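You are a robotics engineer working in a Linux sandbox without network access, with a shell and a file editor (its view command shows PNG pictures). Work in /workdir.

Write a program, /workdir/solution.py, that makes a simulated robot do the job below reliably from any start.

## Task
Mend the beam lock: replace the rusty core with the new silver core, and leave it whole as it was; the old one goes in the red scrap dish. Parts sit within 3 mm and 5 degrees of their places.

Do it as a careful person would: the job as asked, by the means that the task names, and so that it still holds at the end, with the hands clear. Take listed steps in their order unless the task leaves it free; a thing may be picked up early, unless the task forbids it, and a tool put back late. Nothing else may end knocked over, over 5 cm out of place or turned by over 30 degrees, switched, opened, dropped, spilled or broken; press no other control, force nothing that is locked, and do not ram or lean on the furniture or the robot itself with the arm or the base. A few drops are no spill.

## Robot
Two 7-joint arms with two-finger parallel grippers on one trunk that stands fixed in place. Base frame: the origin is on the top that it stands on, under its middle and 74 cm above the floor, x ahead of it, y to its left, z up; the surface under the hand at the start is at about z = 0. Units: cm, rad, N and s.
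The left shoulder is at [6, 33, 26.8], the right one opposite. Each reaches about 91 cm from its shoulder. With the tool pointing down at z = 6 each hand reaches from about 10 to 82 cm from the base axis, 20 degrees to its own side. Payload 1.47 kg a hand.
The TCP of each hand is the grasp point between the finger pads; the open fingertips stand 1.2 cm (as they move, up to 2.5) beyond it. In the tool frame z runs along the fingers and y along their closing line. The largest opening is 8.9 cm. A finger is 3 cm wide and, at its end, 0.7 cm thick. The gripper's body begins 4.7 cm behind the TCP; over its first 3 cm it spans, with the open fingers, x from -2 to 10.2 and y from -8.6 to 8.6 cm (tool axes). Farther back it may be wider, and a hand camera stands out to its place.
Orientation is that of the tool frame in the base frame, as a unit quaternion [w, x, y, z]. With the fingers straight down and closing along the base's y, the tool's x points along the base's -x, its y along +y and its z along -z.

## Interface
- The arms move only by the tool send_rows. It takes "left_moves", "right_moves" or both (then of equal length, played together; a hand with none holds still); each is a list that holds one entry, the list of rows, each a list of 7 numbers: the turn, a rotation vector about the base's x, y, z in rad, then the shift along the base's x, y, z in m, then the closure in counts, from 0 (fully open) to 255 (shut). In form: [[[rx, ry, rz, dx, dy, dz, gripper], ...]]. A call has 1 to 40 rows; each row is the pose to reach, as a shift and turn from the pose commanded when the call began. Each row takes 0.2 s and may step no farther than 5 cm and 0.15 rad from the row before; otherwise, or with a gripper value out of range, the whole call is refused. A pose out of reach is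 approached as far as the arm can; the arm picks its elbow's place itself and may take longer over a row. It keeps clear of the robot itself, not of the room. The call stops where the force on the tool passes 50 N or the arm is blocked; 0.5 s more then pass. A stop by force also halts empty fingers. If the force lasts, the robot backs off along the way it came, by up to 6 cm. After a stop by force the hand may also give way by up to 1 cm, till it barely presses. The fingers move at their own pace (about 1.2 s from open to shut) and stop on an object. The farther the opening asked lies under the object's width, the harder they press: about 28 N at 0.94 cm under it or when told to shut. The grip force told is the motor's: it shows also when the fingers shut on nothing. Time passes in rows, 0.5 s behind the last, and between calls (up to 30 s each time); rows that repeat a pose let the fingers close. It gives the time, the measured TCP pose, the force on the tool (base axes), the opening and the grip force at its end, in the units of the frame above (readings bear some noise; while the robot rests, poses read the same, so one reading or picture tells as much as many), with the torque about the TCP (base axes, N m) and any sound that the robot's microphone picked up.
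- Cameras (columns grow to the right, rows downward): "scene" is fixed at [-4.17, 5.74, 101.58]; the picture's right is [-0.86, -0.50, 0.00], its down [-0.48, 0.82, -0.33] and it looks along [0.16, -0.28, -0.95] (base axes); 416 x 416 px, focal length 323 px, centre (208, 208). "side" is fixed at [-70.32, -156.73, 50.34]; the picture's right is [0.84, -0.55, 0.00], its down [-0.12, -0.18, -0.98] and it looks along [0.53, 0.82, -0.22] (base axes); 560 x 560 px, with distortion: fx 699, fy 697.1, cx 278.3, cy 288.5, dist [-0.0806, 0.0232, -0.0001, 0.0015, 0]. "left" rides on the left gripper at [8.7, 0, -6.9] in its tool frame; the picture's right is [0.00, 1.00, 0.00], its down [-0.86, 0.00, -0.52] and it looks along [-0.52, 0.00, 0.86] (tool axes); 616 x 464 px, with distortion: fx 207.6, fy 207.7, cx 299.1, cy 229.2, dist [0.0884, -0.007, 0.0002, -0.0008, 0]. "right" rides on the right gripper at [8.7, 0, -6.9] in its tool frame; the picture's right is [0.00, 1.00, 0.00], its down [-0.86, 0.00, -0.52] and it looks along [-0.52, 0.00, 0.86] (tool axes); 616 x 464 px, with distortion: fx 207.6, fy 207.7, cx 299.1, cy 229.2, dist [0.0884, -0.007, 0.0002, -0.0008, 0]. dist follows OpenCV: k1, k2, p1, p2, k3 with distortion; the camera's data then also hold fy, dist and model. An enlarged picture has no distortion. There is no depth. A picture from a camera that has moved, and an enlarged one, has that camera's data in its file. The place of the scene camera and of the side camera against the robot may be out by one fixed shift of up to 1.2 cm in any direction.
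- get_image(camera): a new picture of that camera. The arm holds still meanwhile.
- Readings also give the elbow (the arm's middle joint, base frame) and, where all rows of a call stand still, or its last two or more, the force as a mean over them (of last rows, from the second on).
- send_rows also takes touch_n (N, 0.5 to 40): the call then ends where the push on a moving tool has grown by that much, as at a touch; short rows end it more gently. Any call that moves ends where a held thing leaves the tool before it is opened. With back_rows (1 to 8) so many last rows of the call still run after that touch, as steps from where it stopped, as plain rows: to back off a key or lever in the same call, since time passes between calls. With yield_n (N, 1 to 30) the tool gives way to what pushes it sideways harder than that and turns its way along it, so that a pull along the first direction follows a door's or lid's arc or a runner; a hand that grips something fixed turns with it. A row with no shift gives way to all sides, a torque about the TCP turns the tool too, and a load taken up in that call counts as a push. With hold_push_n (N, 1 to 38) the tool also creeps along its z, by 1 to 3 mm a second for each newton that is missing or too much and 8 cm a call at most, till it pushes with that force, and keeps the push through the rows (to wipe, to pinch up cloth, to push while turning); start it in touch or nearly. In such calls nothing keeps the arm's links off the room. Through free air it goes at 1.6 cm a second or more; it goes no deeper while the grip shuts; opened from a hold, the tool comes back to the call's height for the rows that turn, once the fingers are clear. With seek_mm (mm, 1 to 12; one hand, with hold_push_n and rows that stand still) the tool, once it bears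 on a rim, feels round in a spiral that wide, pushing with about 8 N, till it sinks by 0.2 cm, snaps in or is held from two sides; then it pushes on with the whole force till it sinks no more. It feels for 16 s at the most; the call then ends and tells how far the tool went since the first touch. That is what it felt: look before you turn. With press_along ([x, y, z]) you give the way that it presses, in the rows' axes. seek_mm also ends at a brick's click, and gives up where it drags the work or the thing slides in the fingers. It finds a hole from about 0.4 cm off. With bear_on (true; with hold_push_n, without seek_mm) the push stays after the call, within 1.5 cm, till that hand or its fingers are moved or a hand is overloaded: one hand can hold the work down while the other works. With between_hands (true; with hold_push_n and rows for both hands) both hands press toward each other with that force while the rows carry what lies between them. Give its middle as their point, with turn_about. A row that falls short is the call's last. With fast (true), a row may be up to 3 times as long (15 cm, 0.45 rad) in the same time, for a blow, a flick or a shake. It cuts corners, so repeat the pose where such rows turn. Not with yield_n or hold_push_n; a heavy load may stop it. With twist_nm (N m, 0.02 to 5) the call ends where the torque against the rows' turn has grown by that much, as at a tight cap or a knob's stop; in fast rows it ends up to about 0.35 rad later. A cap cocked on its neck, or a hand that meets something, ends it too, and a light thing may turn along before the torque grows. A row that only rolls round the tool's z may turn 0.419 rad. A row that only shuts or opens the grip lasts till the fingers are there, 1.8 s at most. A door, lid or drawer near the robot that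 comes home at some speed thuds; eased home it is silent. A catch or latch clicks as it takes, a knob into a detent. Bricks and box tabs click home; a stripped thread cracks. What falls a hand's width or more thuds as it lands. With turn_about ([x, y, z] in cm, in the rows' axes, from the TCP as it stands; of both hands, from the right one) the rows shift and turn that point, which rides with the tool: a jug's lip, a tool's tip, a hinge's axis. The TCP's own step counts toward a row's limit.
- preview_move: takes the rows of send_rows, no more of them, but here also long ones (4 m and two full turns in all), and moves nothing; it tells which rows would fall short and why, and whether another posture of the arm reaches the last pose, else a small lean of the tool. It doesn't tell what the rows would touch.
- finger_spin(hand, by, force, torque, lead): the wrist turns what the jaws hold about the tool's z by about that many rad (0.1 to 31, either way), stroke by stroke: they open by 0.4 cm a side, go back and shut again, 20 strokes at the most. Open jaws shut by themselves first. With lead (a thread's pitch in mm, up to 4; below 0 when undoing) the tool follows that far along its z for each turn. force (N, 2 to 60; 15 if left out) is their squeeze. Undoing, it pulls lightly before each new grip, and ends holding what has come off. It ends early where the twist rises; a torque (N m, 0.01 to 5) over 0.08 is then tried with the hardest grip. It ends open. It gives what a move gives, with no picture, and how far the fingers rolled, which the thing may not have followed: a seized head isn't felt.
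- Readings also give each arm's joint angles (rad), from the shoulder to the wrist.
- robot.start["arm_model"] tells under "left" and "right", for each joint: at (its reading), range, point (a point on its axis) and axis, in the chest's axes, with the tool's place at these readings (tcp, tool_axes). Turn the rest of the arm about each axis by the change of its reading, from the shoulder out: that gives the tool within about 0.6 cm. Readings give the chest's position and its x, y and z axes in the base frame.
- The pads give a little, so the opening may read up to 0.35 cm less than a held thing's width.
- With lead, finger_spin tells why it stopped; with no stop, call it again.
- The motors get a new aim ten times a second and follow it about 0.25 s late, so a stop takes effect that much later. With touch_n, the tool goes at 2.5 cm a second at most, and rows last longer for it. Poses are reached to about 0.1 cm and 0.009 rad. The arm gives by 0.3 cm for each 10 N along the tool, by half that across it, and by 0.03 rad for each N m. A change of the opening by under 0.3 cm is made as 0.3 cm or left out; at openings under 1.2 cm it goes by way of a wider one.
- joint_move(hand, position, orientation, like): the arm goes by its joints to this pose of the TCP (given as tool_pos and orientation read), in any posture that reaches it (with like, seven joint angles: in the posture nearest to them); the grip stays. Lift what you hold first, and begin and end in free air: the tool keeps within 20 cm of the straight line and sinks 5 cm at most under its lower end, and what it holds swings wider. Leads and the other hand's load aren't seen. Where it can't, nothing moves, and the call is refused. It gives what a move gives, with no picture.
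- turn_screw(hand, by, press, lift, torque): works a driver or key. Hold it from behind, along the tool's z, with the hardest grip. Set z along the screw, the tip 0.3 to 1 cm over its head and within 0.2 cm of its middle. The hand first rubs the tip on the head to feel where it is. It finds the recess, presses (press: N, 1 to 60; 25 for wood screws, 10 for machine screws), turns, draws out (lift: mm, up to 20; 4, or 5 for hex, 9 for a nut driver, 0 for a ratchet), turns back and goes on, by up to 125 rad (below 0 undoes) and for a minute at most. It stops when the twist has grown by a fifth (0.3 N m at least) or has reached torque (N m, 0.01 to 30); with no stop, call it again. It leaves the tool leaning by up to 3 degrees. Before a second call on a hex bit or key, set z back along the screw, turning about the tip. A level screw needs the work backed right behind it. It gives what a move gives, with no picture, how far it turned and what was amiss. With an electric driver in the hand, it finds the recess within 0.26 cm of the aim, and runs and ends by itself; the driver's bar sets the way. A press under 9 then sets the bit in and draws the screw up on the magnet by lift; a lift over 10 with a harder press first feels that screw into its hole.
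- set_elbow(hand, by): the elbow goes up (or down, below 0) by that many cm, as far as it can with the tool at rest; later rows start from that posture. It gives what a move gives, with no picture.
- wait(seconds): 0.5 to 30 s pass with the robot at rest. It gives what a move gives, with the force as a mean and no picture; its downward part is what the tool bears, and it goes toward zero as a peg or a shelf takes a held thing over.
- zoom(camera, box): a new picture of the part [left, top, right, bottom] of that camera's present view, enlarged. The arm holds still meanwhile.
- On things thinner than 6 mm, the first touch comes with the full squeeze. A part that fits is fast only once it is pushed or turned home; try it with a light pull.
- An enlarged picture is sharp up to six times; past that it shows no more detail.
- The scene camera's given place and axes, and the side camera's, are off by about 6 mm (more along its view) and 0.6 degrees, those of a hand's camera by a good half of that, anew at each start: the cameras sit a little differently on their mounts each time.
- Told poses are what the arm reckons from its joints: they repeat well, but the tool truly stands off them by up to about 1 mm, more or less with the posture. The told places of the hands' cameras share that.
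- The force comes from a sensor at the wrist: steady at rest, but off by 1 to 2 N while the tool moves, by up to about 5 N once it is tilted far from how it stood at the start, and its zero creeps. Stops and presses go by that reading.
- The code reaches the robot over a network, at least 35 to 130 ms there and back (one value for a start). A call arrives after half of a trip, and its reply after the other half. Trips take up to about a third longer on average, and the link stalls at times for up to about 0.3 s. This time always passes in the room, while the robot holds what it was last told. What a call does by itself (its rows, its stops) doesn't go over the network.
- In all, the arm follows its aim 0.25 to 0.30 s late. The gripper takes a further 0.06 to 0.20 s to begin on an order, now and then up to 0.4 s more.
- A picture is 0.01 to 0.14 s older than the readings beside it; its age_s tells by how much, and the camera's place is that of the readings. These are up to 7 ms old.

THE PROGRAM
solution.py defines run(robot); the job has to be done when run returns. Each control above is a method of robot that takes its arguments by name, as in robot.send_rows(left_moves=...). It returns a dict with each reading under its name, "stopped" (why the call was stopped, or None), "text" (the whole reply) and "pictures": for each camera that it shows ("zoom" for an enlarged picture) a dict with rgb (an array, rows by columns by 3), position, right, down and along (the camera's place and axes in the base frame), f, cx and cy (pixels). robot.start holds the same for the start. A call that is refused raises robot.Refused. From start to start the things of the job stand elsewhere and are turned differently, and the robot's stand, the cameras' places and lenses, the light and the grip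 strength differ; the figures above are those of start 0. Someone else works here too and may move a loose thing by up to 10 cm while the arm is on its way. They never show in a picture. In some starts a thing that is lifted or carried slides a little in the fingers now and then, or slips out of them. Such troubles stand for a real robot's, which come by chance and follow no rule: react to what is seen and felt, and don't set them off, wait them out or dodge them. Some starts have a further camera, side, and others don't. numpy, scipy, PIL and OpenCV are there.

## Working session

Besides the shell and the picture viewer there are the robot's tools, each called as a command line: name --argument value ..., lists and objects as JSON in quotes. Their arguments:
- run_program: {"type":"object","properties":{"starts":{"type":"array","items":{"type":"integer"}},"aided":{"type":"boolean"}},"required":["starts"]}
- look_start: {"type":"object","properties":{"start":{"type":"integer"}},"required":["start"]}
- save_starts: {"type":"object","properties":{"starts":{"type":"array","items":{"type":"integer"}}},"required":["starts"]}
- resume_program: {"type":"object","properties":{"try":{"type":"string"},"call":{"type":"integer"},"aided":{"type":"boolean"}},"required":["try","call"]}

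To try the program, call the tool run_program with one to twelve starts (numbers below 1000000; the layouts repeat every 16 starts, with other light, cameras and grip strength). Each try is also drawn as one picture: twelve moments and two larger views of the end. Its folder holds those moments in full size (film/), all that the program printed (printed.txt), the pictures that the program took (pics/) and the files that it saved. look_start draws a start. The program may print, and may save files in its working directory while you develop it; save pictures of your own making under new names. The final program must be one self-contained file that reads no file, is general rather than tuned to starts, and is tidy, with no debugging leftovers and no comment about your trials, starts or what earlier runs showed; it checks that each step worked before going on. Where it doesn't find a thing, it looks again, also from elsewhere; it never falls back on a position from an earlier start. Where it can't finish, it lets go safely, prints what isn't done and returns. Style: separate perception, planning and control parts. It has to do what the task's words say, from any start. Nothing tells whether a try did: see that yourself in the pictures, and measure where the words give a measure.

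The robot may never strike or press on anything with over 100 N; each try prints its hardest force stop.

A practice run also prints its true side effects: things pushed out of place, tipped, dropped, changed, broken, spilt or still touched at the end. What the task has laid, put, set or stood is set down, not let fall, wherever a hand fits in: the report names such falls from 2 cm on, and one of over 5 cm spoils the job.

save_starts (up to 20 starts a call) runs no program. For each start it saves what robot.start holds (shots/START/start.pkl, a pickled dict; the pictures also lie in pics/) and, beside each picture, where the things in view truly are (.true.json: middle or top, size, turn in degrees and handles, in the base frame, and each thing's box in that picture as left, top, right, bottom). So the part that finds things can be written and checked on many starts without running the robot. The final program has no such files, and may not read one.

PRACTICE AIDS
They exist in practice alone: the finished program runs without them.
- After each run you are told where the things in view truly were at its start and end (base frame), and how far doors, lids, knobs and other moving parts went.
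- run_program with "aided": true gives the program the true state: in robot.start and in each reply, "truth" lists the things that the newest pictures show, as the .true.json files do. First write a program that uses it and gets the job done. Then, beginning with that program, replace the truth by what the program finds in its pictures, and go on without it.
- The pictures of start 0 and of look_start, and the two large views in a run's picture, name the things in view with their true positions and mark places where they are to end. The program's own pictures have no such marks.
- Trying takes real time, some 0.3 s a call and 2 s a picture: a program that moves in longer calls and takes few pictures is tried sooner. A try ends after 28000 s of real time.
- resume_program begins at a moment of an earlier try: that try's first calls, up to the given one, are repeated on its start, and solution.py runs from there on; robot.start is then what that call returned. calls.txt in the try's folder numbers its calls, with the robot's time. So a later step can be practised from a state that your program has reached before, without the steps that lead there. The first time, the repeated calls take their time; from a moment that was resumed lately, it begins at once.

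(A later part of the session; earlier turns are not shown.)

```bash
cd /workdir; sed -n 271,500p src/e_job.py; cat dev/hook.py; cat dev/lg.sh; cat dev/lv.py
```

```text
    def pick_up(self, part, to_hand_over):
        """Takes a part that lies about, or shoves it out of a spot that is too tight for that."""
        plan = self.planner.loose_grip(part, to_hand_over)
        if plan.rank < -0.9:
            plan = max(plan, self.planner.shove(part), key=lambda plan: plan.rank)
        if not plan.side:
            raise Failure(f"no hand gets at the {part.name}")
        hand, before = self.hands[plan.side], part.pose
        hand.set_opening(max(plan.opening, 2.2))
        hand.travel(plan.poses)
        self.check(hand, part)
        distance, angle = before.gap(part.pose)
        if distance > 0.8 or angle > 0.25:      # then the plan is made anew
            return
        moved = Pose(part.middle, spin(UP, rotvec(part.pose.rot @ before.rot.T)[2])) @ Pose(-before([0, 0, part.length / 2]))
        tools = [moved @ pose for pose in plan.poses[1:]]
        log('  pick', plan.side, round(plan.rank, 2), (tools[0].pos - part.middle)[:2], 'skew', tools[0].rot[:, 1] @ part.pose.rot[:, 2], 'lean', tools[0].rot[2, 2], plan.opening, plan.hold)
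        hand.set_opening(plan.opening)
        if plan.hold:
            self.close_on(hand, part, tools[0], plan.hold)
            hand.slide(HOVER * UP)
        else:
            self.shove(hand, part, *tools)

    def shove(self, hand, part, begin, end):
        self.planner.misses.append(begin)
        hand.settle(begin.shifted(3 * UP))
        if hand.move(begin, 0.25, touch_n=5):
            hand.move(end, 0.3, touch_n=6)
        log('   shoved', hand.pose.pos - begin.pos, hand.pose.pos - end.pos)
        hand.move(hand.pose.shifted(HOVER * UP))
        part.lose()

    def close_on(self, hand, part, tool, hold):
        opening = hand.opening
        if hold is Hold.BODY:
            least, most = part.thinnest - 0.1, opening - 0.3
        else:
            width = part.stem_width(tool.rot[:, 1]) if hold is Hold.END else part.width
            least, most = 0.86 * width - 0.06, 1.14 * width + 0.06
        hand.settle(tool @ Pose([0, 0, -3]))
        thin = hold is not Hold.HEAD and part.width < 1      # then the fingertips feel for the ground
        hand.move(tool.shifted(-0.35 * thin * UP), 0.3, touch_n=5)
        log('   closing', hand.pose.pos - tool.pos, hand.stopped)
        if hand.stopped and hand.pose.pos[2] < tool.pos[2] + 0.3:
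            hand.move(hand.pose.shifted(0.04 * UP))
        if hand.stopped or not hand.grasp(part, hold, least, most):
            hand.set_opening(opening)
            hand.move(tool @ Pose([0, 0, -HOVER]))
            self.planner.misses.append(tool)
            if not part.base:
                self.check(hand, part)
            raise Failure(f"the fingers missed the {part.name}")
        log('   width', hand.opening)

    def hand_over(self, part):
        """The hand that holds a part by its end holds it out, and the other takes it by its head."""
        giver = part.base
        taker, opening = giver.other, part.width + 1.3
        giver.travel([self.planner.offer(giver)])
        taker.set_opening(opening)
        tool = self.planner.head_grip(part, giver.pose)
        taker.travel([tool @ Pose([0, 0, -5]), tool], beside_other=True)
        giver.hold = Hold.BODY      # if this fails, the part is to be set down and taken anew
        if not self.eyes.measure_offer(taker, part):
            raise Failure(f"the {part.name} isn't seen in the {giver.side} hand")
        tool = self.planner.head_grip(part, giver.pose, tool)
        taker.settle(tool @ Pose([0, 0, -2.5]))
        if not (taker.move(tool, 0.3, touch_n=6) and taker.grasp(part, Hold.HEAD, part.width - 0.15, part.width + 0.15)):
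            taker.set_opening(opening)
            taker.move(tool @ Pose([0, 0, -5]))
            raise Failure(f"the {taker.side} hand missed the {part.name}")
        log('  both', giver.force, taker.force)
        giver.release(giver.width + 1.5)
        giver.move(giver.aim @ Pose([0, 0, -7]))
        taker.move(taker.aim @ Pose([0, 0, -2]))
        self.eyes.measure_hold(taker, sure_of_height=True)

    # ---- putting

    def carry(self, hand, tools, height):
        """Takes the held part to a height over one of some poses, the first ones rather than the last. Gives its index.

        If the arm gets to none, the part is laid aside, where the other hand can take it."""
        for _ in range(3):
            best = np.argmax([self.planner.ease(hand, approach(tool)) - 0.1 * np.linalg.norm(tool.pos - tools[0].pos)
                              for tool in tools])
            with contextlib.suppress(NoWay):
                hand.travel(approach(tools[best], height))
                return best
        part = hand.part
        self.lay_aside(hand)
        raise Failure(f"the {hand.side} arm can't take the {part.name} to its place")

    def lay_aside(self, hand):
        """Sets the held part down on a bare spot of the table."""
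        part = hand.part
        tool = self.planner.bare_spot(hand, part.size)
        hand.travel(approach(tool, 9))
        patch = plumb(tool, (tool @ part.local)([0, 0, part.length / 2])).shifted(-tool.pos[2] * UP)
        if not self.eyes.is_bare(hand, patch, [0.8 * part.size, 3.2]):
            self.room.fixed.append(box(patch.pos, [2, 2, 2]))
            raise Failure("the spot on the table is taken")
        self.set_down(hand, tool, 0)

    def set_down(self, hand, tool, ground):
        """Lowers the held part at a pose of the tool until it touches the ground, lets go and sees where it lies."""
        part = hand.part
        tips = [[x, 0, fingertip(hand.opening)] for x in (-1.3, 1.3)]
        lowest = tool(np.vstack([part.local(part.shape.points), tips]))[:, 2].min()
        tool = tool.shifted((ground - lowest) * UP)
        if hand.move(tool.shifted(1.8 * UP), 0.5, touch_n=5):
            hand.move(tool.shifted(-1.0 * UP), 0.1, touch_n=4)
        log('  set down', part.name, hand.pose.pos - tool.pos)
        if hand.pose.pos[2] > tool.pos[2] + 1.6 + 0.3 * self.mishaps:      # the part may have slid down in the fingers
            hand.move(tool.shifted(HOVER * UP))
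            raise Failure(f"something is in the way of the {part.name}")
        hand.move(hand.pose.shifted(0.03 * UP))
        hand.release(hand.width + 1.2)
        hand.slide((HOVER + 3) * UP)
        hand.set_opening(7.5)
        part.lose()
        if not self.sight(hand, part, part.trace, 5):
            raise Failure(f"the {part.name} isn't seen where it was set down")

    def insert(self, hand, socket):
        """Puts the held part into a socket, and sees that it sits there."""
        part, base = hand.part, socket.base
        seat = socket.seats[self.carry(hand, [base.pose @ seat @ part.local.inverse() for seat in socket.seats],
                                       socket.depth + 4.5)]
        self.check(hand, base, seat(socket.depth * UP))
        if not self.eyes.measure_hold(hand, sure_of_height=False):
            self.eyes.measure_hold(hand, sure_of_height=True)
        zero, self.rig.sounds = hand.force, ""
        floor = self.enter(hand, base.pose @ seat, socket.depth).pos[2] - 0.7
        snaps = socket is part.home
        if snaps:
            hand.press(18, zero, floor)
        if part.round and not self.rig.snapped:
            self.find_keyway(hand, zero, floor)
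        hand.release(part.width + 1.3)
        part.put(seat, base)
        hand.aim = hand.pose
        hand.slide(3.4 * UP)
        if snaps and not self.rig.snapped:
            self.press_home(hand, part)
        hand.move(plumb(hand.aim, hand.aim.pos).shifted(3 * UP))
        hand.set_opening(part.width + 2)
        self.check(hand, base, seat(socket.depth * UP))
        self.confirm(hand, part, socket)
        if snaps:
            distance, angle = seat.gap(part.local)
            log('  seated', distance, angle, self.rig.sounds)
            if not self.rig.snapped or distance > 0.4 or angle > 0.15:
                raise Failure(f"the {part.name} isn't home")
            part.put(seat, base)

    def confirm(self, hand, part, socket):
        seat = min(socket.seats, key=lambda seat: seat.gap(part.local)[1])
        if not self.eyes.measure_seat(hand, part, socket, seat, Eyes.LIKELY):
            part.lose()
            raise Failure(f"the {part.name} isn't in the {socket.base.name}")

    def enter(self, hand, seat, depth):
        """Lowers the held part into a hole. Gives the tool's pose at the seat.

        Where the part meets the rim, it is tried around there; where it jams part way, at other leans."""
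        part, pokes, gauged, jammed = hand.part, [(aside, 0) for aside in self.POKES], False, False
        while pokes:
            aside, lean = pokes.pop(0)
            tool = seat @ Pose(part.local.pos, spin(Y, lean) @ part.local.rot).inverse() @ Pose([*aside, 0])
            hand.settle(tool.shifted((depth + (0.5 if gauged else 1.0)) * UP), 0.05)
            touched = hand.feel_down(tool.pos[2] - 0.8)
            short = hand.pose.pos[2] - tool.pos[2]
            log('  insert', part.name, len(pokes), aside, lean, short, self.rig.sounds)
            if touched and short < depth / 2:
                return tool
            hand.slide((depth + 0.8 - min(short, depth)) * UP, 0.3)
            if not touched:
                break
            if not jammed and short < depth - 0.5:
                pokes, jammed = [(aside, lean) for lean in self.LEANS] + pokes, True
            elif not gauged and short > depth - 0.2:    # the rim tells how far the part sticks out of the fingers
                part.local = part.local.shifted(min(short - depth, 1) * UP)
                hand.slide(3 * UP)
                self.eyes.measure_hold(hand, sure_of_height=True)
                pokes, gauged, jammed = [(aside, 0) for aside in self.POKES], True, False
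        hand.slide(4 * UP)
        hand.hold = Hold.BODY       # it is to be set down and taken anew
        raise Failure(f"the {part.name} doesn't find its hole")

    def find_keyway(self, hand, zero, floor):
        """Turns a core to and fro under a light push until its lugs catch in their slots, then pushes again."""
        first, axis = hand.pose.shifted(-0.15 * UP), Pose(hand.part.pose.pos)
        for angles in (np.arange(0, 0.2, 0.02), np.arange(0.18, -0.2, -0.02), np.arange(-0.18, 0.01, 0.02)):
            if not hand.play([nudged(first, axis, [0, 0, 0, 0, 0, angle]) for angle in angles], twist_nm=0.1):
                hand.move(nudged(hand.aim, axis, [0, 0, 0, 0, 0, 2 * (angles[0] - angles[1])]))
                break
        log('   twisted', rotvec(hand.pose.rot @ first.rot.T), hand.pose.pos - first.pos)
        hand.press(18, zero, floor)

    def press_home(self, hand, part):
        """Presses on top of a part with the fingertips; on the plate, to either side of the core."""
        opening = 1.6 if part is self.scene.plate else 0
        top = part.pose((part.length + fingertip(opening)) * UP)
        top = plumb(Pose(top, hand.aim.rot), top)
        hand.set_opening(opening)
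        hand.settle(top.shifted(1.5 * UP))
        zero = hand.force
        if hand.feel_down(top.pos[2] - 0.6):
            hand.press(38, zero, top.pos[2] - 0.6)
        hand.move(top.shifted(3 * UP))


def run(robot):
    undone, trouble = Job(robot).do()
    if undone:
        print(f"Stopped because {trouble}. Not done: {'; '.join(undone)}.")
    else:
        print("The new core is in the lock, the lock is whole again, and the rusty core is in the scrap dish.")


import pickle,time
np.set_printoptions(precision=2,suppress=True,linewidth=160)
OUT=open('log.txt','w');REPL=open('replies.txt','w')
def log(*a): print(*[round(float(x),2) if isinstance(x,(float,np.floating)) else x for x in a],file=OUT,flush=True)
LOG=[];TRUTH={};CALLS=[0]
NAMES={'beam lock':'carrier beam','stand':'core stand','scrap dish':'red scrap dish','leaflet':'beam lock leaflet','key':'blue key','ring pin':'ring pin','plate':'retaining plate','rusty core':'rusty core','new core':'new silver core'}
def pp(p): return None if p is None else (p.pos,p.rot)
def note(tag,hand,thing,view,pose,support):
    t=TRUTH.get(NAMES[thing.name]); e=''
    if t and pose is not None:
        c=pose([0,0,thing.length/2]) if isinstance(thing,Part) else pose([0,9.65,0]) if thing.name=='leaflet' else pose.pos
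        e=f"err {(c-t['centre'])[:3 if isinstance(thing,Part) else 2]} yaw {(np.degrees(pose.yaw)-t['yaw']+180)%360-180:.1f} tilt {np.degrees(np.arccos(min(1,pose.rot[2,2]))):.1f}/{t['tilt']}"
    log(f'   [{view.index}]',tag,hand.side[0],thing.name,support,e)
    LOG[view.index]['notes'].append(dict(tag=tag,name=thing.name,pose=pp(pose),support=support,fitted=[p.name for p in JOB[0].scene.things if p.base is thing is JOB[0].scene.lock]))
_view=Eyes.view
def view(s,hand,point,radius,subjects=()):
    v=_view(s,hand,point,radius,subjects); v.index=len(LOG); known=s.scene.known()
    LOG.append(dict(side=hand.side,png=cv2.imencode('.png',v.rgb)[1],f=v.focal,centre=v.centre,camera=pp(v.camera),point=np.array(point),radius=radius,subjects=[t.name for t in subjects],
      scene={t.name:(pp(t.local),t.base and (getattr(t.base,'name',None) or t.base.side)) for t in known},hands={h.side:(pp(h.pose),h.opening,h.joints) for h in (hand,hand.other)},truth=dict(TRUTH),notes=[],call=CALLS[0]))
    return v
Eyes.view=view
JOB=[]
_init=Job.__init__
def init(s,robot): _init(s,robot); JOB.append(s)
Job.__init__=init
class Spy:
    def __init__(s,r): s._r=r; s.start=r.start; s.Refused=r.Refused
    def __getattr__(s,n):
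        def f(**k):
            CALLS[0]+=1
            o=getattr(s._r,n)(**k)
            REPL.write(f"{CALLS[0]} {n} t={o.get('t')} "+' '.join(f"{q}={o[q]}" for q in o if q not in('text','pictures','truth','t') and not q.startswith('chest') and 'elbow' not in q and o[q] is not None and (not q.startswith(('left_','right_')) or any(q.split('_')[0] in str(z) for z in list(k)+[k.get('hand')])))+'\n')
            if o.get('stopped') and 'touch' not in str(o['stopped']): log('   STOP',CALLS[0],n,o['stopped'])
            for t in o.get('truth') or []: TRUTH[t['name']]=t
            return o
        return f
def finish():
    pickle.dump(LOG,open('log.pkl','wb')); OUT.close(); REPL.close()
    print(''.join(l for l in open('log.txt') if 'TROUBLE' in l)[:600],'cpu',round(time.process_time()))
_run=run
def run(robot):
    try: _run(Spy(robot))
    finally: finish()
# lg.sh start [pattern to drop]
d=$(ls -d /workdir/runs/*_start$1 | tail -1); grep -v "${2:-XXXX}" $d/log.txt | cut -c1-170
import sys,time,pickle,glob; sys.path.insert(0,'/workdir/dev')
for f in('a_head','b1_shapes','b2_models','b3_scene','c_plan'): exec(open(f'/workdir/src/{f}.py').read())
np.set_printoptions(precision=2,suppress=True,linewidth=170)
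def log(*a):
    if "slot" in a[0]: print(round(a[1],2),end=" ")
def note(*a): pass
NAMES={'beam lock':'carrier beam','stand':'core stand','scrap dish':'red scrap dish','leaflet':'beam lock leaflet','key':'blue key','ring pin':'ring pin','plate':'retaining plate','rusty core':'rusty core','new core':'new silver core'}
def load(start,run=None):
    d=sorted(glob.glob(f'/workdir/runs/{"*" if run is None else "%03d"%run}_start{start}'))[-1]
    return pickle.load(open(d+'/log.pkl','rb'))
class H:
    def __init__(s,side,pose,opening,joints): s.side,s.pose,s.opening,s.joints,s.part=side,Pose(*pose),opening,joints,None
def state(r):
    """scene and hand as they were"""
    sc=Scene(); hands={k:H(k,*v) for k,v in r['hands'].items()}
    for h in hands.values(): h.other=hands[other_side(h.side)]
    by={t.name:t for t in sc.things}; by.update(hands)
    for t in sc.things:
        if t.name in r['scene']:
            p,b=r['scene'][t.name]; t.put(Pose(*p),by.get(b))
            if b in hands: hands[b].part=t
    return sc,hands[r['side']],by
def picture(r): return {'rgb':cv2.imdecode(r['png'],1),'f':r['f'],'cx':r['centre'][0],'cy':r['centre'][1]}
class Replay(Eyes):
    """Eyes that see only logged pictures (crops of them for closer views)."""
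    def __init__(s,L,i):
        s.r=L[i]; s.scene,s.hand,s.by=state(s.r); s.cam=Pose(*s.r['camera']); s.mounts={s.hand.side:s.hand.pose.inverse()@s.cam}
        s.pool=[r for r in L if r['side']==s.r['side'] and Pose(*r['camera']).gap(s.cam)[0]<0.03 and Pose(*r['camera']).gap(s.cam)[1]<0.003]; s.seen=[]
    def picture(s,hand,point,radius):
        seen=s.cam.local(point); want=min(308*seen[2]/radius,1246); best=None
        for r in s.pool:
            px=seen[:2]/seen[2]*r['f']+r['centre']; m=min(px.min(),*([616,464]-px))/r['f']*seen[2]
            k=(min(m/radius,0.4),-abs(np.log(r['f']/want)))
            if best is None or k>best[0]: best=(k,r,px)
        _,r,px=best; p=picture(r); z=want/r['f']
        if z>1.25:
            o=np.clip(px*z-[308,232],0,np.array([616,464])*(z-1))
            p=dict(rgb=cv2.warpAffine(p['rgb'],np.array([[z,0,-o[0]],[0,z,-o[1]]]),(616,464),flags=cv2.INTER_CUBIC),f=want,cx=p['cx']*z-o[0],cy=p['cy']*z-o[1])
        return p,hand.pose
def view(r):
    e=Replay([r],0); e.picture=lambda *a:(picture(r),e.hand.pose)
    return e.view(e.hand,r['point'],r['radius'],[e.by[n] for n in r['subjects']])
def lev(r,name,z=0):
    t=r['truth'][NAMES[name]]; return Pose.level(*t['centre'][:2],z,np.radians(t['yaw']))
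def draw(v,shape,im=None,col=(255,0,0),n=3000):
    im=v.rgb.copy() if im is None else im
    for x in v.project(v.edges(shape,n,2)[0]): im[int(round(x[1])),int(round(x[0]))]=col
    return im
def shape_of(n):
    sc=Scene(); t=next(t for t in sc.things if t.name==n['name'])
    return sum((p.shape.at(p.seat) for p in sc.things if p.name in n['fitted']),t.shape)
def crop(v,point,half,im=None):
    im=v.rgb if im is None else im; c=v.project(point); z=232/(half*v.scale(point))
    return cv2.warpAffine(im,np.array([[z,0,308-z*c[0]],[0,z,232-z*c[1]]]),(616,464),flags=cv2.INTER_CUBIC)
def sheet(items,cols=3,w=616,out='/workdir/dev/m.png'):
    ims=[]
    for t,im in items:
        im=cv2.resize(im,(w,int(w*464/616)),interpolation=cv2.INTER_AREA if w<im.shape[1] else cv2.INTER_CUBIC).copy(); cv2.putText(im,t,(4,14),0,0.5,(255,255,0),1); ims.append(im)
    while len(ims)%cols: ims.append(np.zeros_like(ims[0]))
    cv2.imwrite(out,np.vstack([np.hstack(ims[i:i+cols]) for i in range(0,len(ims),cols)])[...,::-1])
def pic(L,i,over=True):
    r=L[i]; v=view(r); ns=[n for n in r['notes'] if n['pose'] is not None]
    if not(ns and over): return str(i),v.rgb
    n=max(ns,key=lambda n:n['support'])
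    return f"{i} {n['tag']} {n['name']} {n['support']:.2f}",draw(v,shape_of(n).at(Pose(*n['pose'])))
if __name__=='__main__':
    items=[]
    for a in sys.argv[1:]:
        if a.endswith(':'): s=a[:-1]; L=load(s)
        else: t,im=pic(L,int(a.rstrip('n')),not a.endswith('n')); items.append((s+':'+t,im))
    sheet(items,min(3,len(items)) if len(items)!=4 else 2,616 if len(items)<5 else 520)
```

```bash
cd /workdir; sh dev/lg.sh 307 'discover\|by joints' | head -120; ls runs/048_start307; ls runs/048_start307/film | head -20
```

```text
find the lock, the stand, the dish and the new core
   jm None [-0.32  0.    0.31 -0.    0.01  0.   -0.01]
  calibrated right 0.85 [-0.26  0.3  -0.06]
  calibrated left 0.91 [-0.17 -0.01  0.1 ]
   [19] resolve r new core 0 
   [20] resolve r new core 0 
take the key out
   [27] locate r beam lock 0.7 
   closing [-0.03 -0.    0.02] None
   width 0.59
  pulled key right [-0.6 -0.3 -1.3] 
   [28] locate r stand 0.82 
   [29] hold r key 0.5 
   slid [ 0.04 -0.   -0.19] [-0.01  0.01  0.01]
   STOP 138 send_rows stopped in row 26 (right hand): the force on the tool changed by as much as was asked; the commanded pose now lies on the row's line, as far along a
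   touch [-0.2  0.1  0.6] 1.0
   press [-0.6 -1.2  6.1] 1.0 
  insert key 14 [0. 0.] 0 0.2 
   [30] locate r stand 0.82 
   [31] seat r key 0.67 
take the ring pin out
   [32] locate l beam lock 0.75 
   closing [-0.   -0.   -0.06] None
   width 0.22
  pulled ring pin left [ 0.4 -0.9 -2.9] 
   [33] locate l stand 0.87 
   [34] hold l ring pin 0.68 
   slid [-0.03  0.   -0.02] [ 0.   -0.01 -0.01]
   STOP 186 send_rows stopped in row 26 (left hand): the force on the tool changed by as much as was asked; the commanded pose now lies on the row's line, as far along as
   touch [ 0.5 -0.1  0.3] 0.81
   press [-0.8  1.6  6.1] 0.8 
  insert ring pin 14 [0. 0.] 0 0.01 
   [35] locate l stand 0.88 
   [36] seat l ring pin 0.8 
take the plate off
   [37] locate l beam lock 0.84 
   closing [ 0.02 -0.02 -0.01] None
   width 3.4
  pulled plate left [-0.4  0.4 -0.6] pop
   STOP 213 joint_move stopped (left hand): the held thing left the tool; the commanded pose is now the measured one
   jm stopped (left hand): the held thing left the tool; the commanded pose is now the measured one [-0.02 -0.07  0.08  0.01  0.06  0.13 -0.04]
  TROUBLE the plate left the fingers
   letters 0.06
   letters 0.07
   letters 0.06
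   letters 0.05
   letters 0.05
   letters 0.06
   [41] resolve l plate 0 
   [42] resolve l plate 0 
   letters 0.31
   letters 0.14
   letters 0.0
   letters 0.32
   letters 0.4
   letters 0.45
   letters 0.32
   letters 0.0
   letters 0.03
   letters 0.0
   letters 0.03
   letters 0.36
   letters 0.29
   letters 0.32
   letters 0.1
   letters 0.41
   letters 0.35
   letters 0.0
   letters 0.09
   letters 0.17
   letters 0.15
   letters 0.12
   letters 0.09
   letters 0.11
   letters 0.01
   letters 0.01
   letters 0.01
   letters 0.1
   letters 0.1
   letters 0.02
   letters 0.03
   letters 0.01
   letters 0.01
   letters 0.02
   letters 0.08
   letters 0.03
   letters 0.08
   letters 0.03
   letters 0.01
   letters 0.03
   letters 0.13
   letters 0.12
   letters 0.13
   letters 0.31
   [57] resolve r plate 0.32 
   [58] resolve r plate 0.32 
   letters 0.15
   letters 0.2
   letters 0.23
   letters 0.15
   letters 0.01
   letters 0.0
   letters 0.76
   letters 0.29
   letters 0.0
   letters 0.0
   letters 0.02
   letters 0.29
   letters 0.0
   letters 0.33
   letters 0.0
   letters 0.42
   letters 0.0
   letters 0.05
   letters 0.03
   letters 0.62
   letters 0.03
   letters 0.06
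   letters 0.37
   letters 0.0
calls.txt
film
film.png
log.pkl
log.txt
pics
printed.txt
replies.txt
solution.py
00_0s.png
01_93s.png
02_254s.png
03_689s.png
04_1070s.png
05_1641s.png
06_2359s.png
07_2905s.png
08_3573s.png
09_4638s.png
10_5709s.png
11_6827s.png
```

```bash
cd /workdir; sh dev/lg.sh 303 'discover\|by joints' | tail -50; tail -30 runs/048_start303/printed.txt
```

```text
   press [-1.3 -2.9 14. ] 0.84 snap
   [39] locate r beam lock 0.72 
   [40] seat r new core 0.74 
  seated 0.04 0.02 snap
fit the plate
   [41] locate l plate 0.82 
   closing [ 0.04 -0.03  0.01] None
   width 3.4
  pulled plate left [ 0.  -0.1 -0.8] 
   [42] locate l beam lock 0.84 
   [43] hold l plate 0.82 
   slid [-0.01 -0.    0.  ] [-0.  0. -0.]
   STOP 332 send_rows stopped in row 20 (left hand): the force on the tool changed by as much as was asked; the commanded pose now lies on the row's line, as far along as
   touch [-0.2  0.2  0.6] 0.93
   press [-1.2  2.3  5.3] 0.92 
  insert plate 14 [0. 0.] 0 0.13 
   press [-1.6  3.4 19.1] 0.8 
   STOP 350 send_rows stopped in row 17 (left hand): the force on the tool changed by as much as was asked; the commanded pose now lies on the row's line, as far along as
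   touch [-0.2  0.3  0.6] 0.74
   press [-0.9  2.   5.1] 0.73 
   press [-1.9  2.3 21.7] 0.62 snap
   [44] locate l beam lock 0.82 
   [45] seat l plate 0.82 
  seated 0.08 0.0 snap
fit the ring pin
   [46] locate l stand 0.88 
   [47] seat l ring pin 0.86 
   closing [0.02 0.01 0.02] None
   width 0.23
  pulled ring pin left [ 1.1  0.3 -0.3] 
   [48] hold l ring pin 0.81 
   slid [-0.05  0.    0.  ] [-0.   -0.01 -0.01]
   [49] locate l beam lock 0.75 
   [50] hold l ring pin 0.84 
   slid [-0.    0.   -0.29] [-0.    0.   -0.01]
   STOP 409 send_rows stopped in row 11 (left hand): the force on the tool changed by as much as was asked; the commanded pose now lies on the row's line, as far along as
   touch [0.  0.  0.2] 3.16
   press [-0.8  1.7  5.6] 3.18 
  insert ring pin 14 [0. 0.] 0 2.35 
   [51] hold l ring pin 0.81 
   slid [-0.06 -0.01  0.  ] [ 0.   -0.01 -0.01]
   STOP 417 send_rows stopped in row 16 (left hand): the force on the tool changed by as much as was asked; the commanded pose now lies on the row's line, as far along as
   touch [ 0.4 -0.5 -2.3] 2.2
   press [0.5 0.3 5.1] 1.74 
  insert ring pin 14 [0. 0.] 0 0.94 
   press [-0.7  1.6 13.4] 0.83 snap
   [52] locate l beam lock 0.77 
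   [53] seat l ring pin 0.82 
  seated 0.05 0.03 snap
fit the key
  File "solution.py", line 2330, in run
    try: _run(Spy(robot))
         ~~~~^^^^^^^^^^^^
  File "solution.py", line 2282, in run
    undone, trouble = Job(robot).do()
                      ~~~~~~~~~~~~~^^
  File "solution.py", line 1841, in do
    self.attempt(step)
    ~~~~~~~~~~~~^^^^^^
  File "solution.py", line 1859, in attempt
    return step()
  File "solution.py", line 1832, in <lambda>
    ("fit the key", lambda: self.fit(scene.key)),
                            ~~~~~~~~^^^^^^^^^^^
  File "solution.py", line 2016, in fit
    hand = self.fetch(part, [socket.base.pose @ seat for seat in socket.seats], True)
  File "solution.py", line 2046, in fetch
    self.pick_up(part, by_its_head)
    ~~~~~~~~~~~~^^^^^^^^^^^^^^^^^^^
  File "solution.py", line 2069, in pick_up
    plan = self.planner.loose_grip(part, to_hand_over)
  File "solution.py", line 1417, in loose_grip
    for tool, width, hold, risk in self.loose_grips(part):
                                   ~~~~~~~~~~~~~~~~^^^^^^
  File "solution.py", line 1400, in loose_grips
    height = max(heights.min() + 0.1, near.min() - 0.2, near.max() - depth) + higher
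                                      ~~~~~~~~^^
    return umr_minimum(a, axis, None, out, keepdims, initial, where)
ValueError: zero-size array to reduction operation minimum which has no identity
```

```bash
cd /workdir; sh dev/lg.sh 303 'by joints' | grep -n "" | sed -n '/take the key out/,/take the plate off/p' | cut -c1-150 | head -80; echo ......; sh dev/lg.sh 303 'by joints' | tail -8; tail -3 runs/048_start303/log.txt; cat runs/048_start303/printed.txt | head
```

```text
26:take the key out
27:   [13] locate l beam lock 0.74 
28:   closing [ 0.04 -0.01 -0.  ] None
29:   width 0.6
30:  pulled key left [ 1.   0.4 -1.1] 
31:  bare 0.0 14
32:   STOP 99 send_rows stopped in row 19 (left hand): the force on the tool changed by as much as was asked; the commanded pose now lies on the row's
33:  set down key [ 0.01 -0.01  0.14]
34:   [16] discover 0.82  l key 0.64 
35:   [16] discover 0.72  l key 0.59 
36:   [16] discover 0.66  l key 0.65 
37:take the ring pin out
38:   [17] locate l beam lock 0.75 
39:   closing [ 0.01  0.01 -0.01] None
40:   width 0.23
41:  pulled ring pin left [ 0.1 -0.3 -2.9] 
42:   [18] locate l stand 0.86 
43:   [19] hold l ring pin 0.84 
44:   slid [-0.03 -0.01 -0.14] [-0.   -0.01  0.  ]
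45:   STOP 133 send_rows stopped in row 26 (left hand): the force on the tool changed by as much as was asked; the commanded pose now lies on the row'
46:   touch [0.1 0.3 0.1] 0.82
47:   press [-0.9  0.2  6.6] 0.82 
48:  insert ring pin 14 [0. 0.] 0 0.02 
49:   [20] locate l stand 0.87 
50:   [21] seat l ring pin 0.82 
51:take the plate off
......
   touch [ 0.4 -0.5 -2.3] 2.2
   press [0.5 0.3 5.1] 1.74 
  insert ring pin 14 [0. 0.] 0 0.94 
   press [-0.7  1.6 13.4] 0.83 snap
   [52] locate l beam lock 0.77 
   [53] seat l ring pin 0.82 
  seated 0.05 0.03 snap
fit the key
   [53] seat l ring pin 0.82 
  seated 0.05 0.03 snap
fit the key
 cpu 82
Traceback (most recent call last):
  File "solution.py", line 2330, in run
    try: _run(Spy(robot))
         ~~~~^^^^^^^^^^^^
  File "solution.py", line 2282, in run
```

```bash
cd /workdir/dev; python lv.py 307: 38n 39n 40n 41n 42n 43n 57n 58n 45n
```

```text
(no output)
```

View /workdir/dev/m.png

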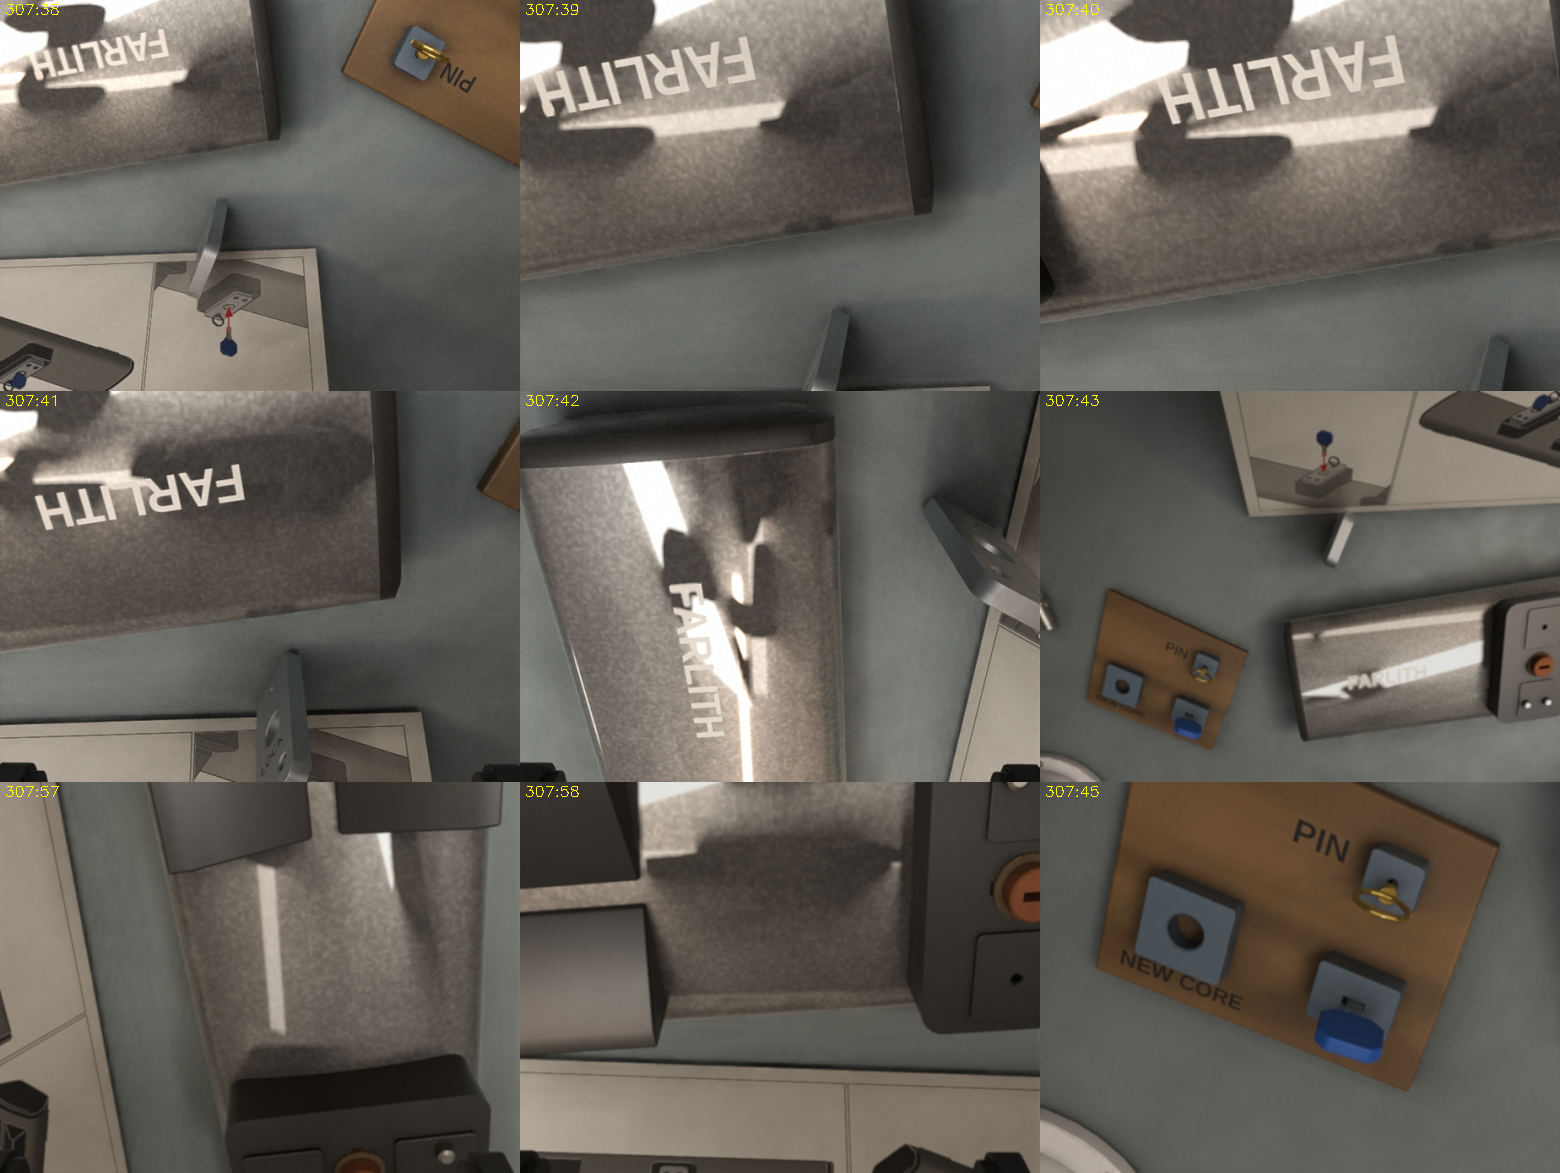

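```bash
cd /workdir; for s in 304 305 306 308 309 310 311 312 313; do echo "== $s $(tail -1 runs/048_start$s/replies.txt | cut -c1-40) $(grep cpu runs/048_start$s/printed.txt)"; grep "TROUBLE\|  pick\|resolve\|^[a-z]" runs/048_start$s/log.txt | awk '!/resolve/ || (++n%2)' | grep -v "^take\|^find\|^fit\|^put" | cut -c1-130 | head -40; done
```

```text
== 304 532 joint_move t=713.0 left_tool_pos=[47  cpu 89
   [30] resolve r rusty core 0.79 
  pick right -0.04 [0.07 0.13] skew 0.0 lean -1.0 2.9 Hold.BODY
   [41] resolve r new core 0.7 
  pick right 0.91 [-0.73 -1.35] skew 0.0 lean -1.0 2.22 Hold.END
== 305 649 joint_move t=968.3 left_tool_pos=[47  cpu 133
  TROUBLE the ring pin left the fingers
   [28] resolve l ring pin 0.34 
   [33] resolve l ring pin 0.78 
  pick left -0.17 [ 2.37 -0.81] skew -0.0 lean -1.0 1.22 Hold.BODY
  TROUBLE the ring pin left the fingers
   [47] resolve r rusty core 0.8 
  pick left 0.91 [ 1.49 -0.34] skew 0.0 lean -1.0 2.22 Hold.END
  pick left -0.37 [-0.06  0.23] skew 0.19 lean -1.0 3.13 Hold.BODY
  pick left 0.92 [-1.73 -0.85] skew -0.0 lean -1.0 1.22 Hold.END
== 306 593 joint_move t=782.5 left_tool_pos=[47  cpu 72
   [30] resolve r rusty core 0.77 
  pick left 0.89 [-0.61  1.41] skew -0.0 lean -1.0 2.22 Hold.END
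== 308 621 joint_move t=828.0 left_tool_pos=[47  cpu 98
   [14] resolve r new core 0.74 
   [35] resolve r rusty core 0.79 
  pick left -0.26 [ 2.06 -0.53] skew -0.01 lean -1.0 2.21 Hold.END
  TROUBLE the ring pin left the fingers
  pick left -0.07 [-0.02 -0.47] skew -0.0 lean -1.0 3.13 Hold.BODY
  pick right 0.92 [0.08 1.93] skew 0.0 lean -1.0 1.22 Hold.END
== 309 656 joint_move t=866.8 left_tool_pos=[47  cpu 96
   [35] resolve l rusty core 0.79 
  pick left -0.71 [ 1.   -0.06] skew 0.97 lean -1.0 4.38 Hold.BODY
  pick left 0.91 [-0.25  1.51] skew 0.0 lean -1.0 2.22 Hold.END
  TROUBLE the plate left the fingers
  pick left 0.79 [ 2.4  -2.68] skew -0.0 lean -1.0 4.4 Hold.END
== 310 490 joint_move t=680.1 left_tool_pos=[47  cpu 94
   [13] resolve l new core 0.63 
   [33] resolve l rusty core 0.68 
  pick left -0.63 [ 0.74 -0.13] skew -0.91 lean -1.0 4.38 Hold.BODY
  pick left 0.91 [-0.81 -1.3 ] skew 0.0 lean -1.0 2.22 Hold.END
== 311 506 joint_move t=668.9 right_tool_pos=[4  cpu 78
   [13] resolve r new core 0.73 
   [34] resolve r rusty core 0.77 
  pick right 0.91 [ 1.46 -0.47] skew -0.0 lean -1.0 2.21 Hold.END
== 312 518 joint_move t=703.5 right_tool_pos=[4  cpu 75
   [32] resolve r rusty core 0.73 
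  pick right -0.71 [0.97 0.23] skew 0.91 lean -1.0 4.38 Hold.BODY
  pick right 0.91 [-0.95  1.19] skew -0.0 lean -1.0 2.22 Hold.END
== 313 2378 joint_move t=3837.0 right_tool_pos=  cpu 1295
   [33] resolve l rusty core 0.78 
  pick left 0.88 [1.52 0.15] skew -0.0 lean -1.0 2.22 Hold.END
  TROUBLE the left arm met something at [28.  6. 22.]
  TROUBLE the new core left the fingers
   [42] resolve l new core 0.22 
   [53] resolve l new core 0.33 
   [63] resolve l new core 0.33 
   [65] resolve l new core 0.35 
   [81] resolve l new core 0.36 
   [89] resolve l new core 0.34 
   [91] resolve l new core 0.31 
   [101] resolve l new core 0.33 
   [111] resolve l new core 0.33 
   [113] resolve r new core 0.27 
   [122] resolve r new core 0.27 
  TROUBLE the new core isn't seen
   [160] resolve l new core 0.28 
   [176] resolve l new core 0.34 
   [178] resolve l new core 0.32 
   [193] resolve l new core 0.36 
   [212] resolve l new core 0.31 
   [220] resolve r new core 0.3 
   [222] resolve r new core 0.32 
   [231] resolve r new core 0 
  TROUBLE the new core isn't seen
   [268] resolve l new core 0.3 
   [286] resolve l new core 0.32 
   [296] resolve l new core 0.29 
   [304] resolve l new core 0.22 
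   [306] resolve l new core 0.32 
   [314] resolve l new core 0.26 
   [320] resolve r new core 0 
   [326] resolve l new core 0.38 
   [328] resolve l new core 0 
   [336] resolve r new core 0.34 
   [338] resolve r new core 0 
   [346] resolve r new core 0 
  TROUBLE the new core isn't seen
   [382] resolve l new core 0.29 
   [400] resolve l new core 0.33 
```

```bash
cd /workdir; grep -n "TROUBLE" runs/048_start307/log.txt | cut -c1-120; grep -n -B6 "can't get out of the way" runs/048_start307/log.txt | cut -c1-220 | head -40; grep -n -B12 -A5 "met something" runs/048_start313/log.txt | cut -c1-220
```

```text
81:  TROUBLE the plate left the fingers
388:  TROUBLE the plate isn't seen
679:  TROUBLE the plate isn't seen
916:  TROUBLE the plate isn't seen
1193:  TROUBLE the plate isn't seen
1495:  TROUBLE the plate isn't seen
1760:  TROUBLE the plate isn't seen
2079:  TROUBLE the plate isn't seen
2378:  TROUBLE the plate isn't seen
2647:  TROUBLE the plate isn't seen
2904:  TROUBLE the plate isn't seen
3180:  TROUBLE the plate isn't seen
3486:  TROUBLE the plate isn't seen
3705:  TROUBLE the plate isn't seen
3983:  TROUBLE the left arm can't get out of the way
3984:  TROUBLE the left arm can't get out of the way
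3985:  TROUBLE the left arm can't get out of the way
3986:  TROUBLE the left arm can't get out of the way
3987:  TROUBLE the left arm can't get out of the way
3988:  TROUBLE the left arm can't get out of the way
3989:  TROUBLE the left arm can't get out of the way
3990:  TROUBLE the left arm can't get out of the way
3991:  TROUBLE the left arm can't get out of the way
3992:  TROUBLE the left arm can't get out of the way
3993:  TROUBLE the left arm can't get out of the way
3994:  TROUBLE the left arm can't get out of the way
3995:  TROUBLE the left arm can't get out of the way
3996:  TROUBLE the left arm can't get out of the way
3997:  TROUBLE the left arm can't get out of the way
3998:  TROUBLE the left arm can't get out of the way
3977-   letters 0.08
3978-   [1159] discover 0.49  l plate 0.34 
3979-   letters 0.05
3980-   [1160] discover 0.49  l plate 0.36 
3981-   letters 0.08
3982-   [1160] discover 0.49  l plate 0.35 
3983:  TROUBLE the left arm can't get out of the way
3984:  TROUBLE the left arm can't get out of the way
3985:  TROUBLE the left arm can't get out of the way
3986:  TROUBLE the left arm can't get out of the way
3987:  TROUBLE the left arm can't get out of the way
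3988:  TROUBLE the left arm can't get out of the way
3989:  TROUBLE the left arm can't get out of the way
3990:  TROUBLE the left arm can't get out of the way
3991:  TROUBLE the left arm can't get out of the way
3992:  TROUBLE the left arm can't get out of the way
3993:  TROUBLE the left arm can't get out of the way
3994:  TROUBLE the left arm can't get out of the way
3995:  TROUBLE the left arm can't get out of the way
3996:  TROUBLE the left arm can't get out of the way
3997:  TROUBLE the left arm can't get out of the way
3998:  TROUBLE the left arm can't get out of the way
88-fit the new core
89-   by joints left None [ 1.29  0.58  0.04  1.35 -0.02  1.21  1.33] [ 1.8   0.58 -2.39  2.91 -2.57 -0.77  2.13] 0.53
90-   [36] locate l new core 0.65 
91-  pick left 0.88 [1.52 0.15] skew -0.0 lean -1.0 2.22 Hold.END
92-   closing [ 0.02  0.02 -0.01] None
93-   width 1.22
94-   by joints left new core [ 1.71  0.65 -2.33  2.92 -2.5  -0.82  2.02] [ 1.47 -0.54 -0.63  2.87  0.7   0.23  1.75] 0.79
95-   [37] offer r new core 0.71 
96-  both [-0.4 -0.5  0. ] [ 2.3  0.5 -0.6]
97-   [38] hold r new core 0.14 
98-   STOP 278 joint_move stopped (right hand): the held thing left the tool; the commanded pose is now the measured one
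99-   jm stopped (right hand): the held thing left the tool; the commanded pose is now the measured one [-0.33 -0.29  0.34  0.35  0.06 -0.32 -0.07]
100:  TROUBLE the left arm met something at [28.  6. 22.]
101-  TROUBLE the new core left the fingers
102-   [39] locate r beam lock 0.69 
103-   [40] locate r beam lock 0.7 
104-   [41] seat r new core 0.12 
105-   by joints left None [ 2.25  0.41 -2.31  1.75  0.07  1.55  1.83] [ 1.19 -0.24  0.11  2.35  0.03  1.04  2.85] 0.8
```

```bash
cd /workdir; sed -n 266,282p runs/048_start313/replies.txt | cut -c1-330; grep -v "discover\|by joints\|letters" runs/048_start313/log.txt | tail -75 | head -45 | cut -c1-150; tail -3 runs/048_start307/replies.txt | cut -c1-400
```

```text
266 send_rows t=398.0 right_tool_pos=[27.98, -6.46, 40.61] right_orientation=[-0.243, 0.666, -0.662, -0.244] right_force=[1.6, 0.6, -0.6] right_moment=[-0.01, 0.18, 0.15] right_grip_width=2.81 right_grip_force=0.1 right_joint angles=[2.32, 1.147, -2.609, 2.304, 1.25, 2.077, 1.459] right joints allow a turn about the tool's z of=
267 send_rows t=400.3 right_tool_pos=[27.96, -6.47, 22.55] right_orientation=[-0.243, 0.666, -0.661, -0.244] right_force=[1.7, 0.5, -0.6] right_moment=[-0.01, 0.19, 0.17] right_grip_width=2.81 right_grip_force=0.1 right_joint angles=[2.424, 1.361, -2.281, 2.763, 1.499, 1.883, 1.251] right joints allow a turn about the tool's z o
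268 preview_move t=None every row is in reach=
269 send_rows t=401.6 right_tool_pos=[28.01, -6.47, 22.6] right_orientation=[-0.243, 0.667, -0.661, -0.244] right_force=[1.9, 0.8, -0.6] right_mean force=[1.82, 0.57, -0.66] right_moment=[-0.03, 0.22, 0.18] right_grip_width=2.81 right_grip_force=0.1 right_joint angles=[2.421, 1.361, -2.281, 2.759, 1.497, 1.883, 1.253] right join
270 zoom t=None 6.02 times; it has an f, cx and cy of its own=
271 send_rows t=403.7 right_tool_pos=[27.96, -5.15, 20.49] right_orientation=[-0.26, 0.66, -0.657, -0.256] right_force=[1.7, 0.7, -0.7] right_moment=[0.01, 0.19, 0.17] right_grip_width=2.81 right_grip_force=0.0 right_joint angles=[2.464, 1.372, -2.194, 2.813, 1.625, 1.841, 1.251] right joints allow a turn about the tool's z of=[
272 send_rows t=406.2 right_tool_pos=[27.97, -3.42, 18.58] right_orientation=[-0.26, 0.66, -0.657, -0.255] right_force=[1.9, 0.5, -0.5] right_moment=[0.0, 0.21, 0.19] right_grip_width=2.81 right_grip_force=0.1 right_joint angles=[2.496, 1.379, -2.094, 2.819, 1.726, 1.792, 1.272] right joints allow a turn about the tool's z of=[1
273 send_rows t=408.1 right_tool_pos=[27.98, -3.43, 18.57] right_orientation=[-0.26, 0.66, -0.657, -0.255] right_force=[2.3, 0.5, -0.6] right_mean force=[2.11, 0.45, -0.61] right_moment=[-0.02, 0.17, 0.16] right_grip_width=1.48 right_grip_force=28.0 right_joint angles=[2.496, 1.379, -2.094, 2.819, 1.726, 1.792, 1.272] right join
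274 send_rows t=410.2 left_tool_pos=[28.01, 1.31, 16.55] left_orientation=[0.245, 0.664, 0.663, -0.243] left_force=[0.4, -0.2, 0.1] left_mean force=[0.27, -0.2, 0.1] left_moment=[0.04, 0.04, -0.04] left_grip_width=2.74 left_grip_force=0.0 left_joint angles=[1.442, -0.522, -0.593, 2.861, 0.764, 0.244, 1.698] left joints allow a t
275 send_rows t=411.9 left_tool_pos=[28.01, 5.87, 21.91] left_orientation=[0.245, 0.665, 0.663, -0.243] left_force=[0.5, -0.2, 0.0] left_moment=[0.03, 0.05, -0.05] left_grip_width=2.74 left_grip_force=0.0 left_joint angles=[1.037, -0.771, -0.382, 2.89, 0.501, 0.562, 1.888] left joints allow a turn about the tool's z of=[6.109, -
276 send_rows t=413.0 right_tool_pos=[27.94, -4.75, 20.14] right_orientation=[-0.26, 0.66, -0.657, -0.256] right_force=[1.9, 0.8, -1.0] right_moment=[0.01, 0.21, 0.19] right_grip_width=0.76 right_grip_force=1.2 right_joint angles=[2.475, 1.372, -2.175, 2.815, 1.644, 1.827, 1.258] right joints allow a turn about the tool's z of=[
277 zoom t=None 5.98 times; it has an f, cx and cy of its own=
278 joint_move t=415.0 stopped=stopped (right hand): the held thing left the tool; the commanded pose is now the measured one left_tool_pos=[28.01, 5.83, 21.9] left_orientation=[0.245, 0.664, 0.663, -0.243] left_force=[0.7, -0.6, 0.0] left_moment=[0.08, 0.08, -0.07] left_grip_width=2.74 left_grip_force=0.1 left_joint angles=[1.0
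279 send_rows t=417.7 left_tool_pos=[25.65, 10.23, 21.11] left_orientation=[0.245, 0.665, 0.663, -0.243] left_force=[0.6, -0.3, 0.0] left_moment=[0.04, 0.06, -0.05] left_grip_width=2.74 left_grip_force=0.1 left_joint angles=[0.855, -0.995, -0.361, 3.016, 0.417, 0.714, 1.89] left joints allow a turn about the tool's z of=[6.109, 
280 joint_move t=419.5 left_tool_pos=[34.15, 15.37, 19.5] left_orientation=[0.213, 0.537, 0.779, -0.242] left_force=[0.1, -0.4, 0.4] left_moment=[0.09, 0.0, 0.01] left_grip_width=2.74 left_grip_force=0.0 left_joint angles=[0.843, -0.754, -0.606, 2.866, 0.311, 0.658, 2.026] head pan, tilt=[-0.003, 1.201]
281 joint_move t=421.7 left_tool_pos=[41.84, 24.88, 16.08] left_orientation=[0.177, 0.392, 0.882, -0.195] left_force=[0.2, 0.0, 0.2] left_moment=[0.03, 0.02, -0.01] left_grip_width=2.74 left_grip_force=0.0 left_joint angles=[0.726, -0.466, -0.73, 2.71, 0.335, 0.628, 2.07] head pan, tilt=[-0.003, 1.201]
282 joint_move t=422.9 left_tool_pos=[41.22, 24.92, 14.28] left_orientation=[0.123, 0.426, 0.875, -0.196] left_force=[0.3, -0.1, -0.1] left_moment=[0.01, 0.04, -0.01] left_grip_width=2.74 left_grip_force=0.1 left_joint angles=[0.819, -0.384, -0.813, 2.653, 0.288, 0.71, 2.054] head pan, tilt=[-0.003, 1.201]
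   STOP 2158 send_rows stopped in row 14 (right hand): the force on the tool changed by as much as was asked; the commanded pose now lies on the row's
   touch [ 0.1  0.1 -0.2] 2.84
   press [-0.6 -2.3  6.4] 0.85 snap
  insert new core 14 [0. 0.] 0 0.05 snap
   press [ 0.2 -4.2 12.1] 0.75 snap
   [666] locate r beam lock 0.75 
   [667] seat r new core 0.74 
  seated 0.03 0.01 snap
fit the plate
   [668] locate r plate 0.84 
   closing [ 0.03 -0.05  0.08] None
   width 3.38
  pulled plate right [ 0.1  0.  -0.9] 
   [669] locate r beam lock 0.83 
   [670] hold r plate 0.78 
   slid [ 0.01 -0.02  0.45] [ 0.   -0.    0.01]
   STOP 2214 send_rows stopped in row 20 (right hand): the force on the tool changed by as much as was asked; the commanded pose now lies on the row's
   touch [-0.1 -0.4  0.6] 0.9
   press [-0.8 -2.2  5.9] 0.88 
  insert plate 14 [0. 0.] 0 0.09 
   press [-1.4 -4.  20.1] 0.76 
   STOP 2233 send_rows stopped in row 16 (right hand): the force on the tool changed by as much as was asked; the commanded pose now lies on the row's
   touch [-0.1  0.   0.9] 0.71
   press [-0.4 -1.9  5.5] 0.7 
   press [-0.6 -3.2 24.2] 0.55 snap
   [671] locate r beam lock 0.81 
   [672] seat r plate 0.87 
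  seated 0.04 0.01 snap
fit the ring pin
   [673] locate r stand 0.88 
   [674] seat r ring pin 0.83 
   closing [ 0.01  0.02 -0.01] None
   width 0.25
  pulled ring pin right [ 0.   0.  -0.3] 
   [675] hold r ring pin 0.85 
   slid [-0.02 -0.    0.  ] [-0.    0.01 -0.01]
   [676] locate r beam lock 0.75 
   [677] hold r ring pin 0.89 
   slid [ 0.02 -0.    0.  ] [0.   0.01 0.  ]
   STOP 2278 send_rows stopped in row 14 (right hand): the force on the tool changed by as much as was asked; the commanded pose now lies on the row's
   touch [-0.4 -0.2  0.2] 2.88
   press [-1.4 -0.9  6.2] 2.88 
  insert ring pin 14 [0. 0.] 0 2.08 
   STOP 2288 send_rows stopped in row 14 (right hand): the force on the tool changed by as much as was asked; the commanded pose now lies on the row's
   touch [0.  0.1 0.6] 2.87
3747 zoom t=None 2.47 times; it has an f, cx and cy of its own=
3748 zoom t=None 6.04 times; it has an f, cx and cy of its own=
3749 zoom t=None 5.94 times; it has an f, cx and cy of its own=
```

```bash
cd /workdir/dev; python lv.py 313: 36 37 38n 38; cd ..; python - <<'E'
from PIL import Image
import glob
ims=[Image.open(f'/workdir/shots/{s}/pics/'+sorted(__import__('os').listdir(f'/workdir/shots/{s}/pics'))[0]) if False else None for s in ()]
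print(glob.glob('/workdir/shots/*')[:30])
E
```

```text
['/workdir/shots/3', '/workdir/shots/8', '/workdir/shots/5', '/workdir/shots/9', '/workdir/shots/2', '/workdir/shots/11', '/workdir/shots/13', '/workdir/shots/6', '/workdir/shots/14', '/workdir/shots/7', '/workdir/shots/0', '/workdir/shots/10', '/workdir/shots/15', '/workdir/shots/12', '/workdir/shots/4', '/workdir/shots/1']
```

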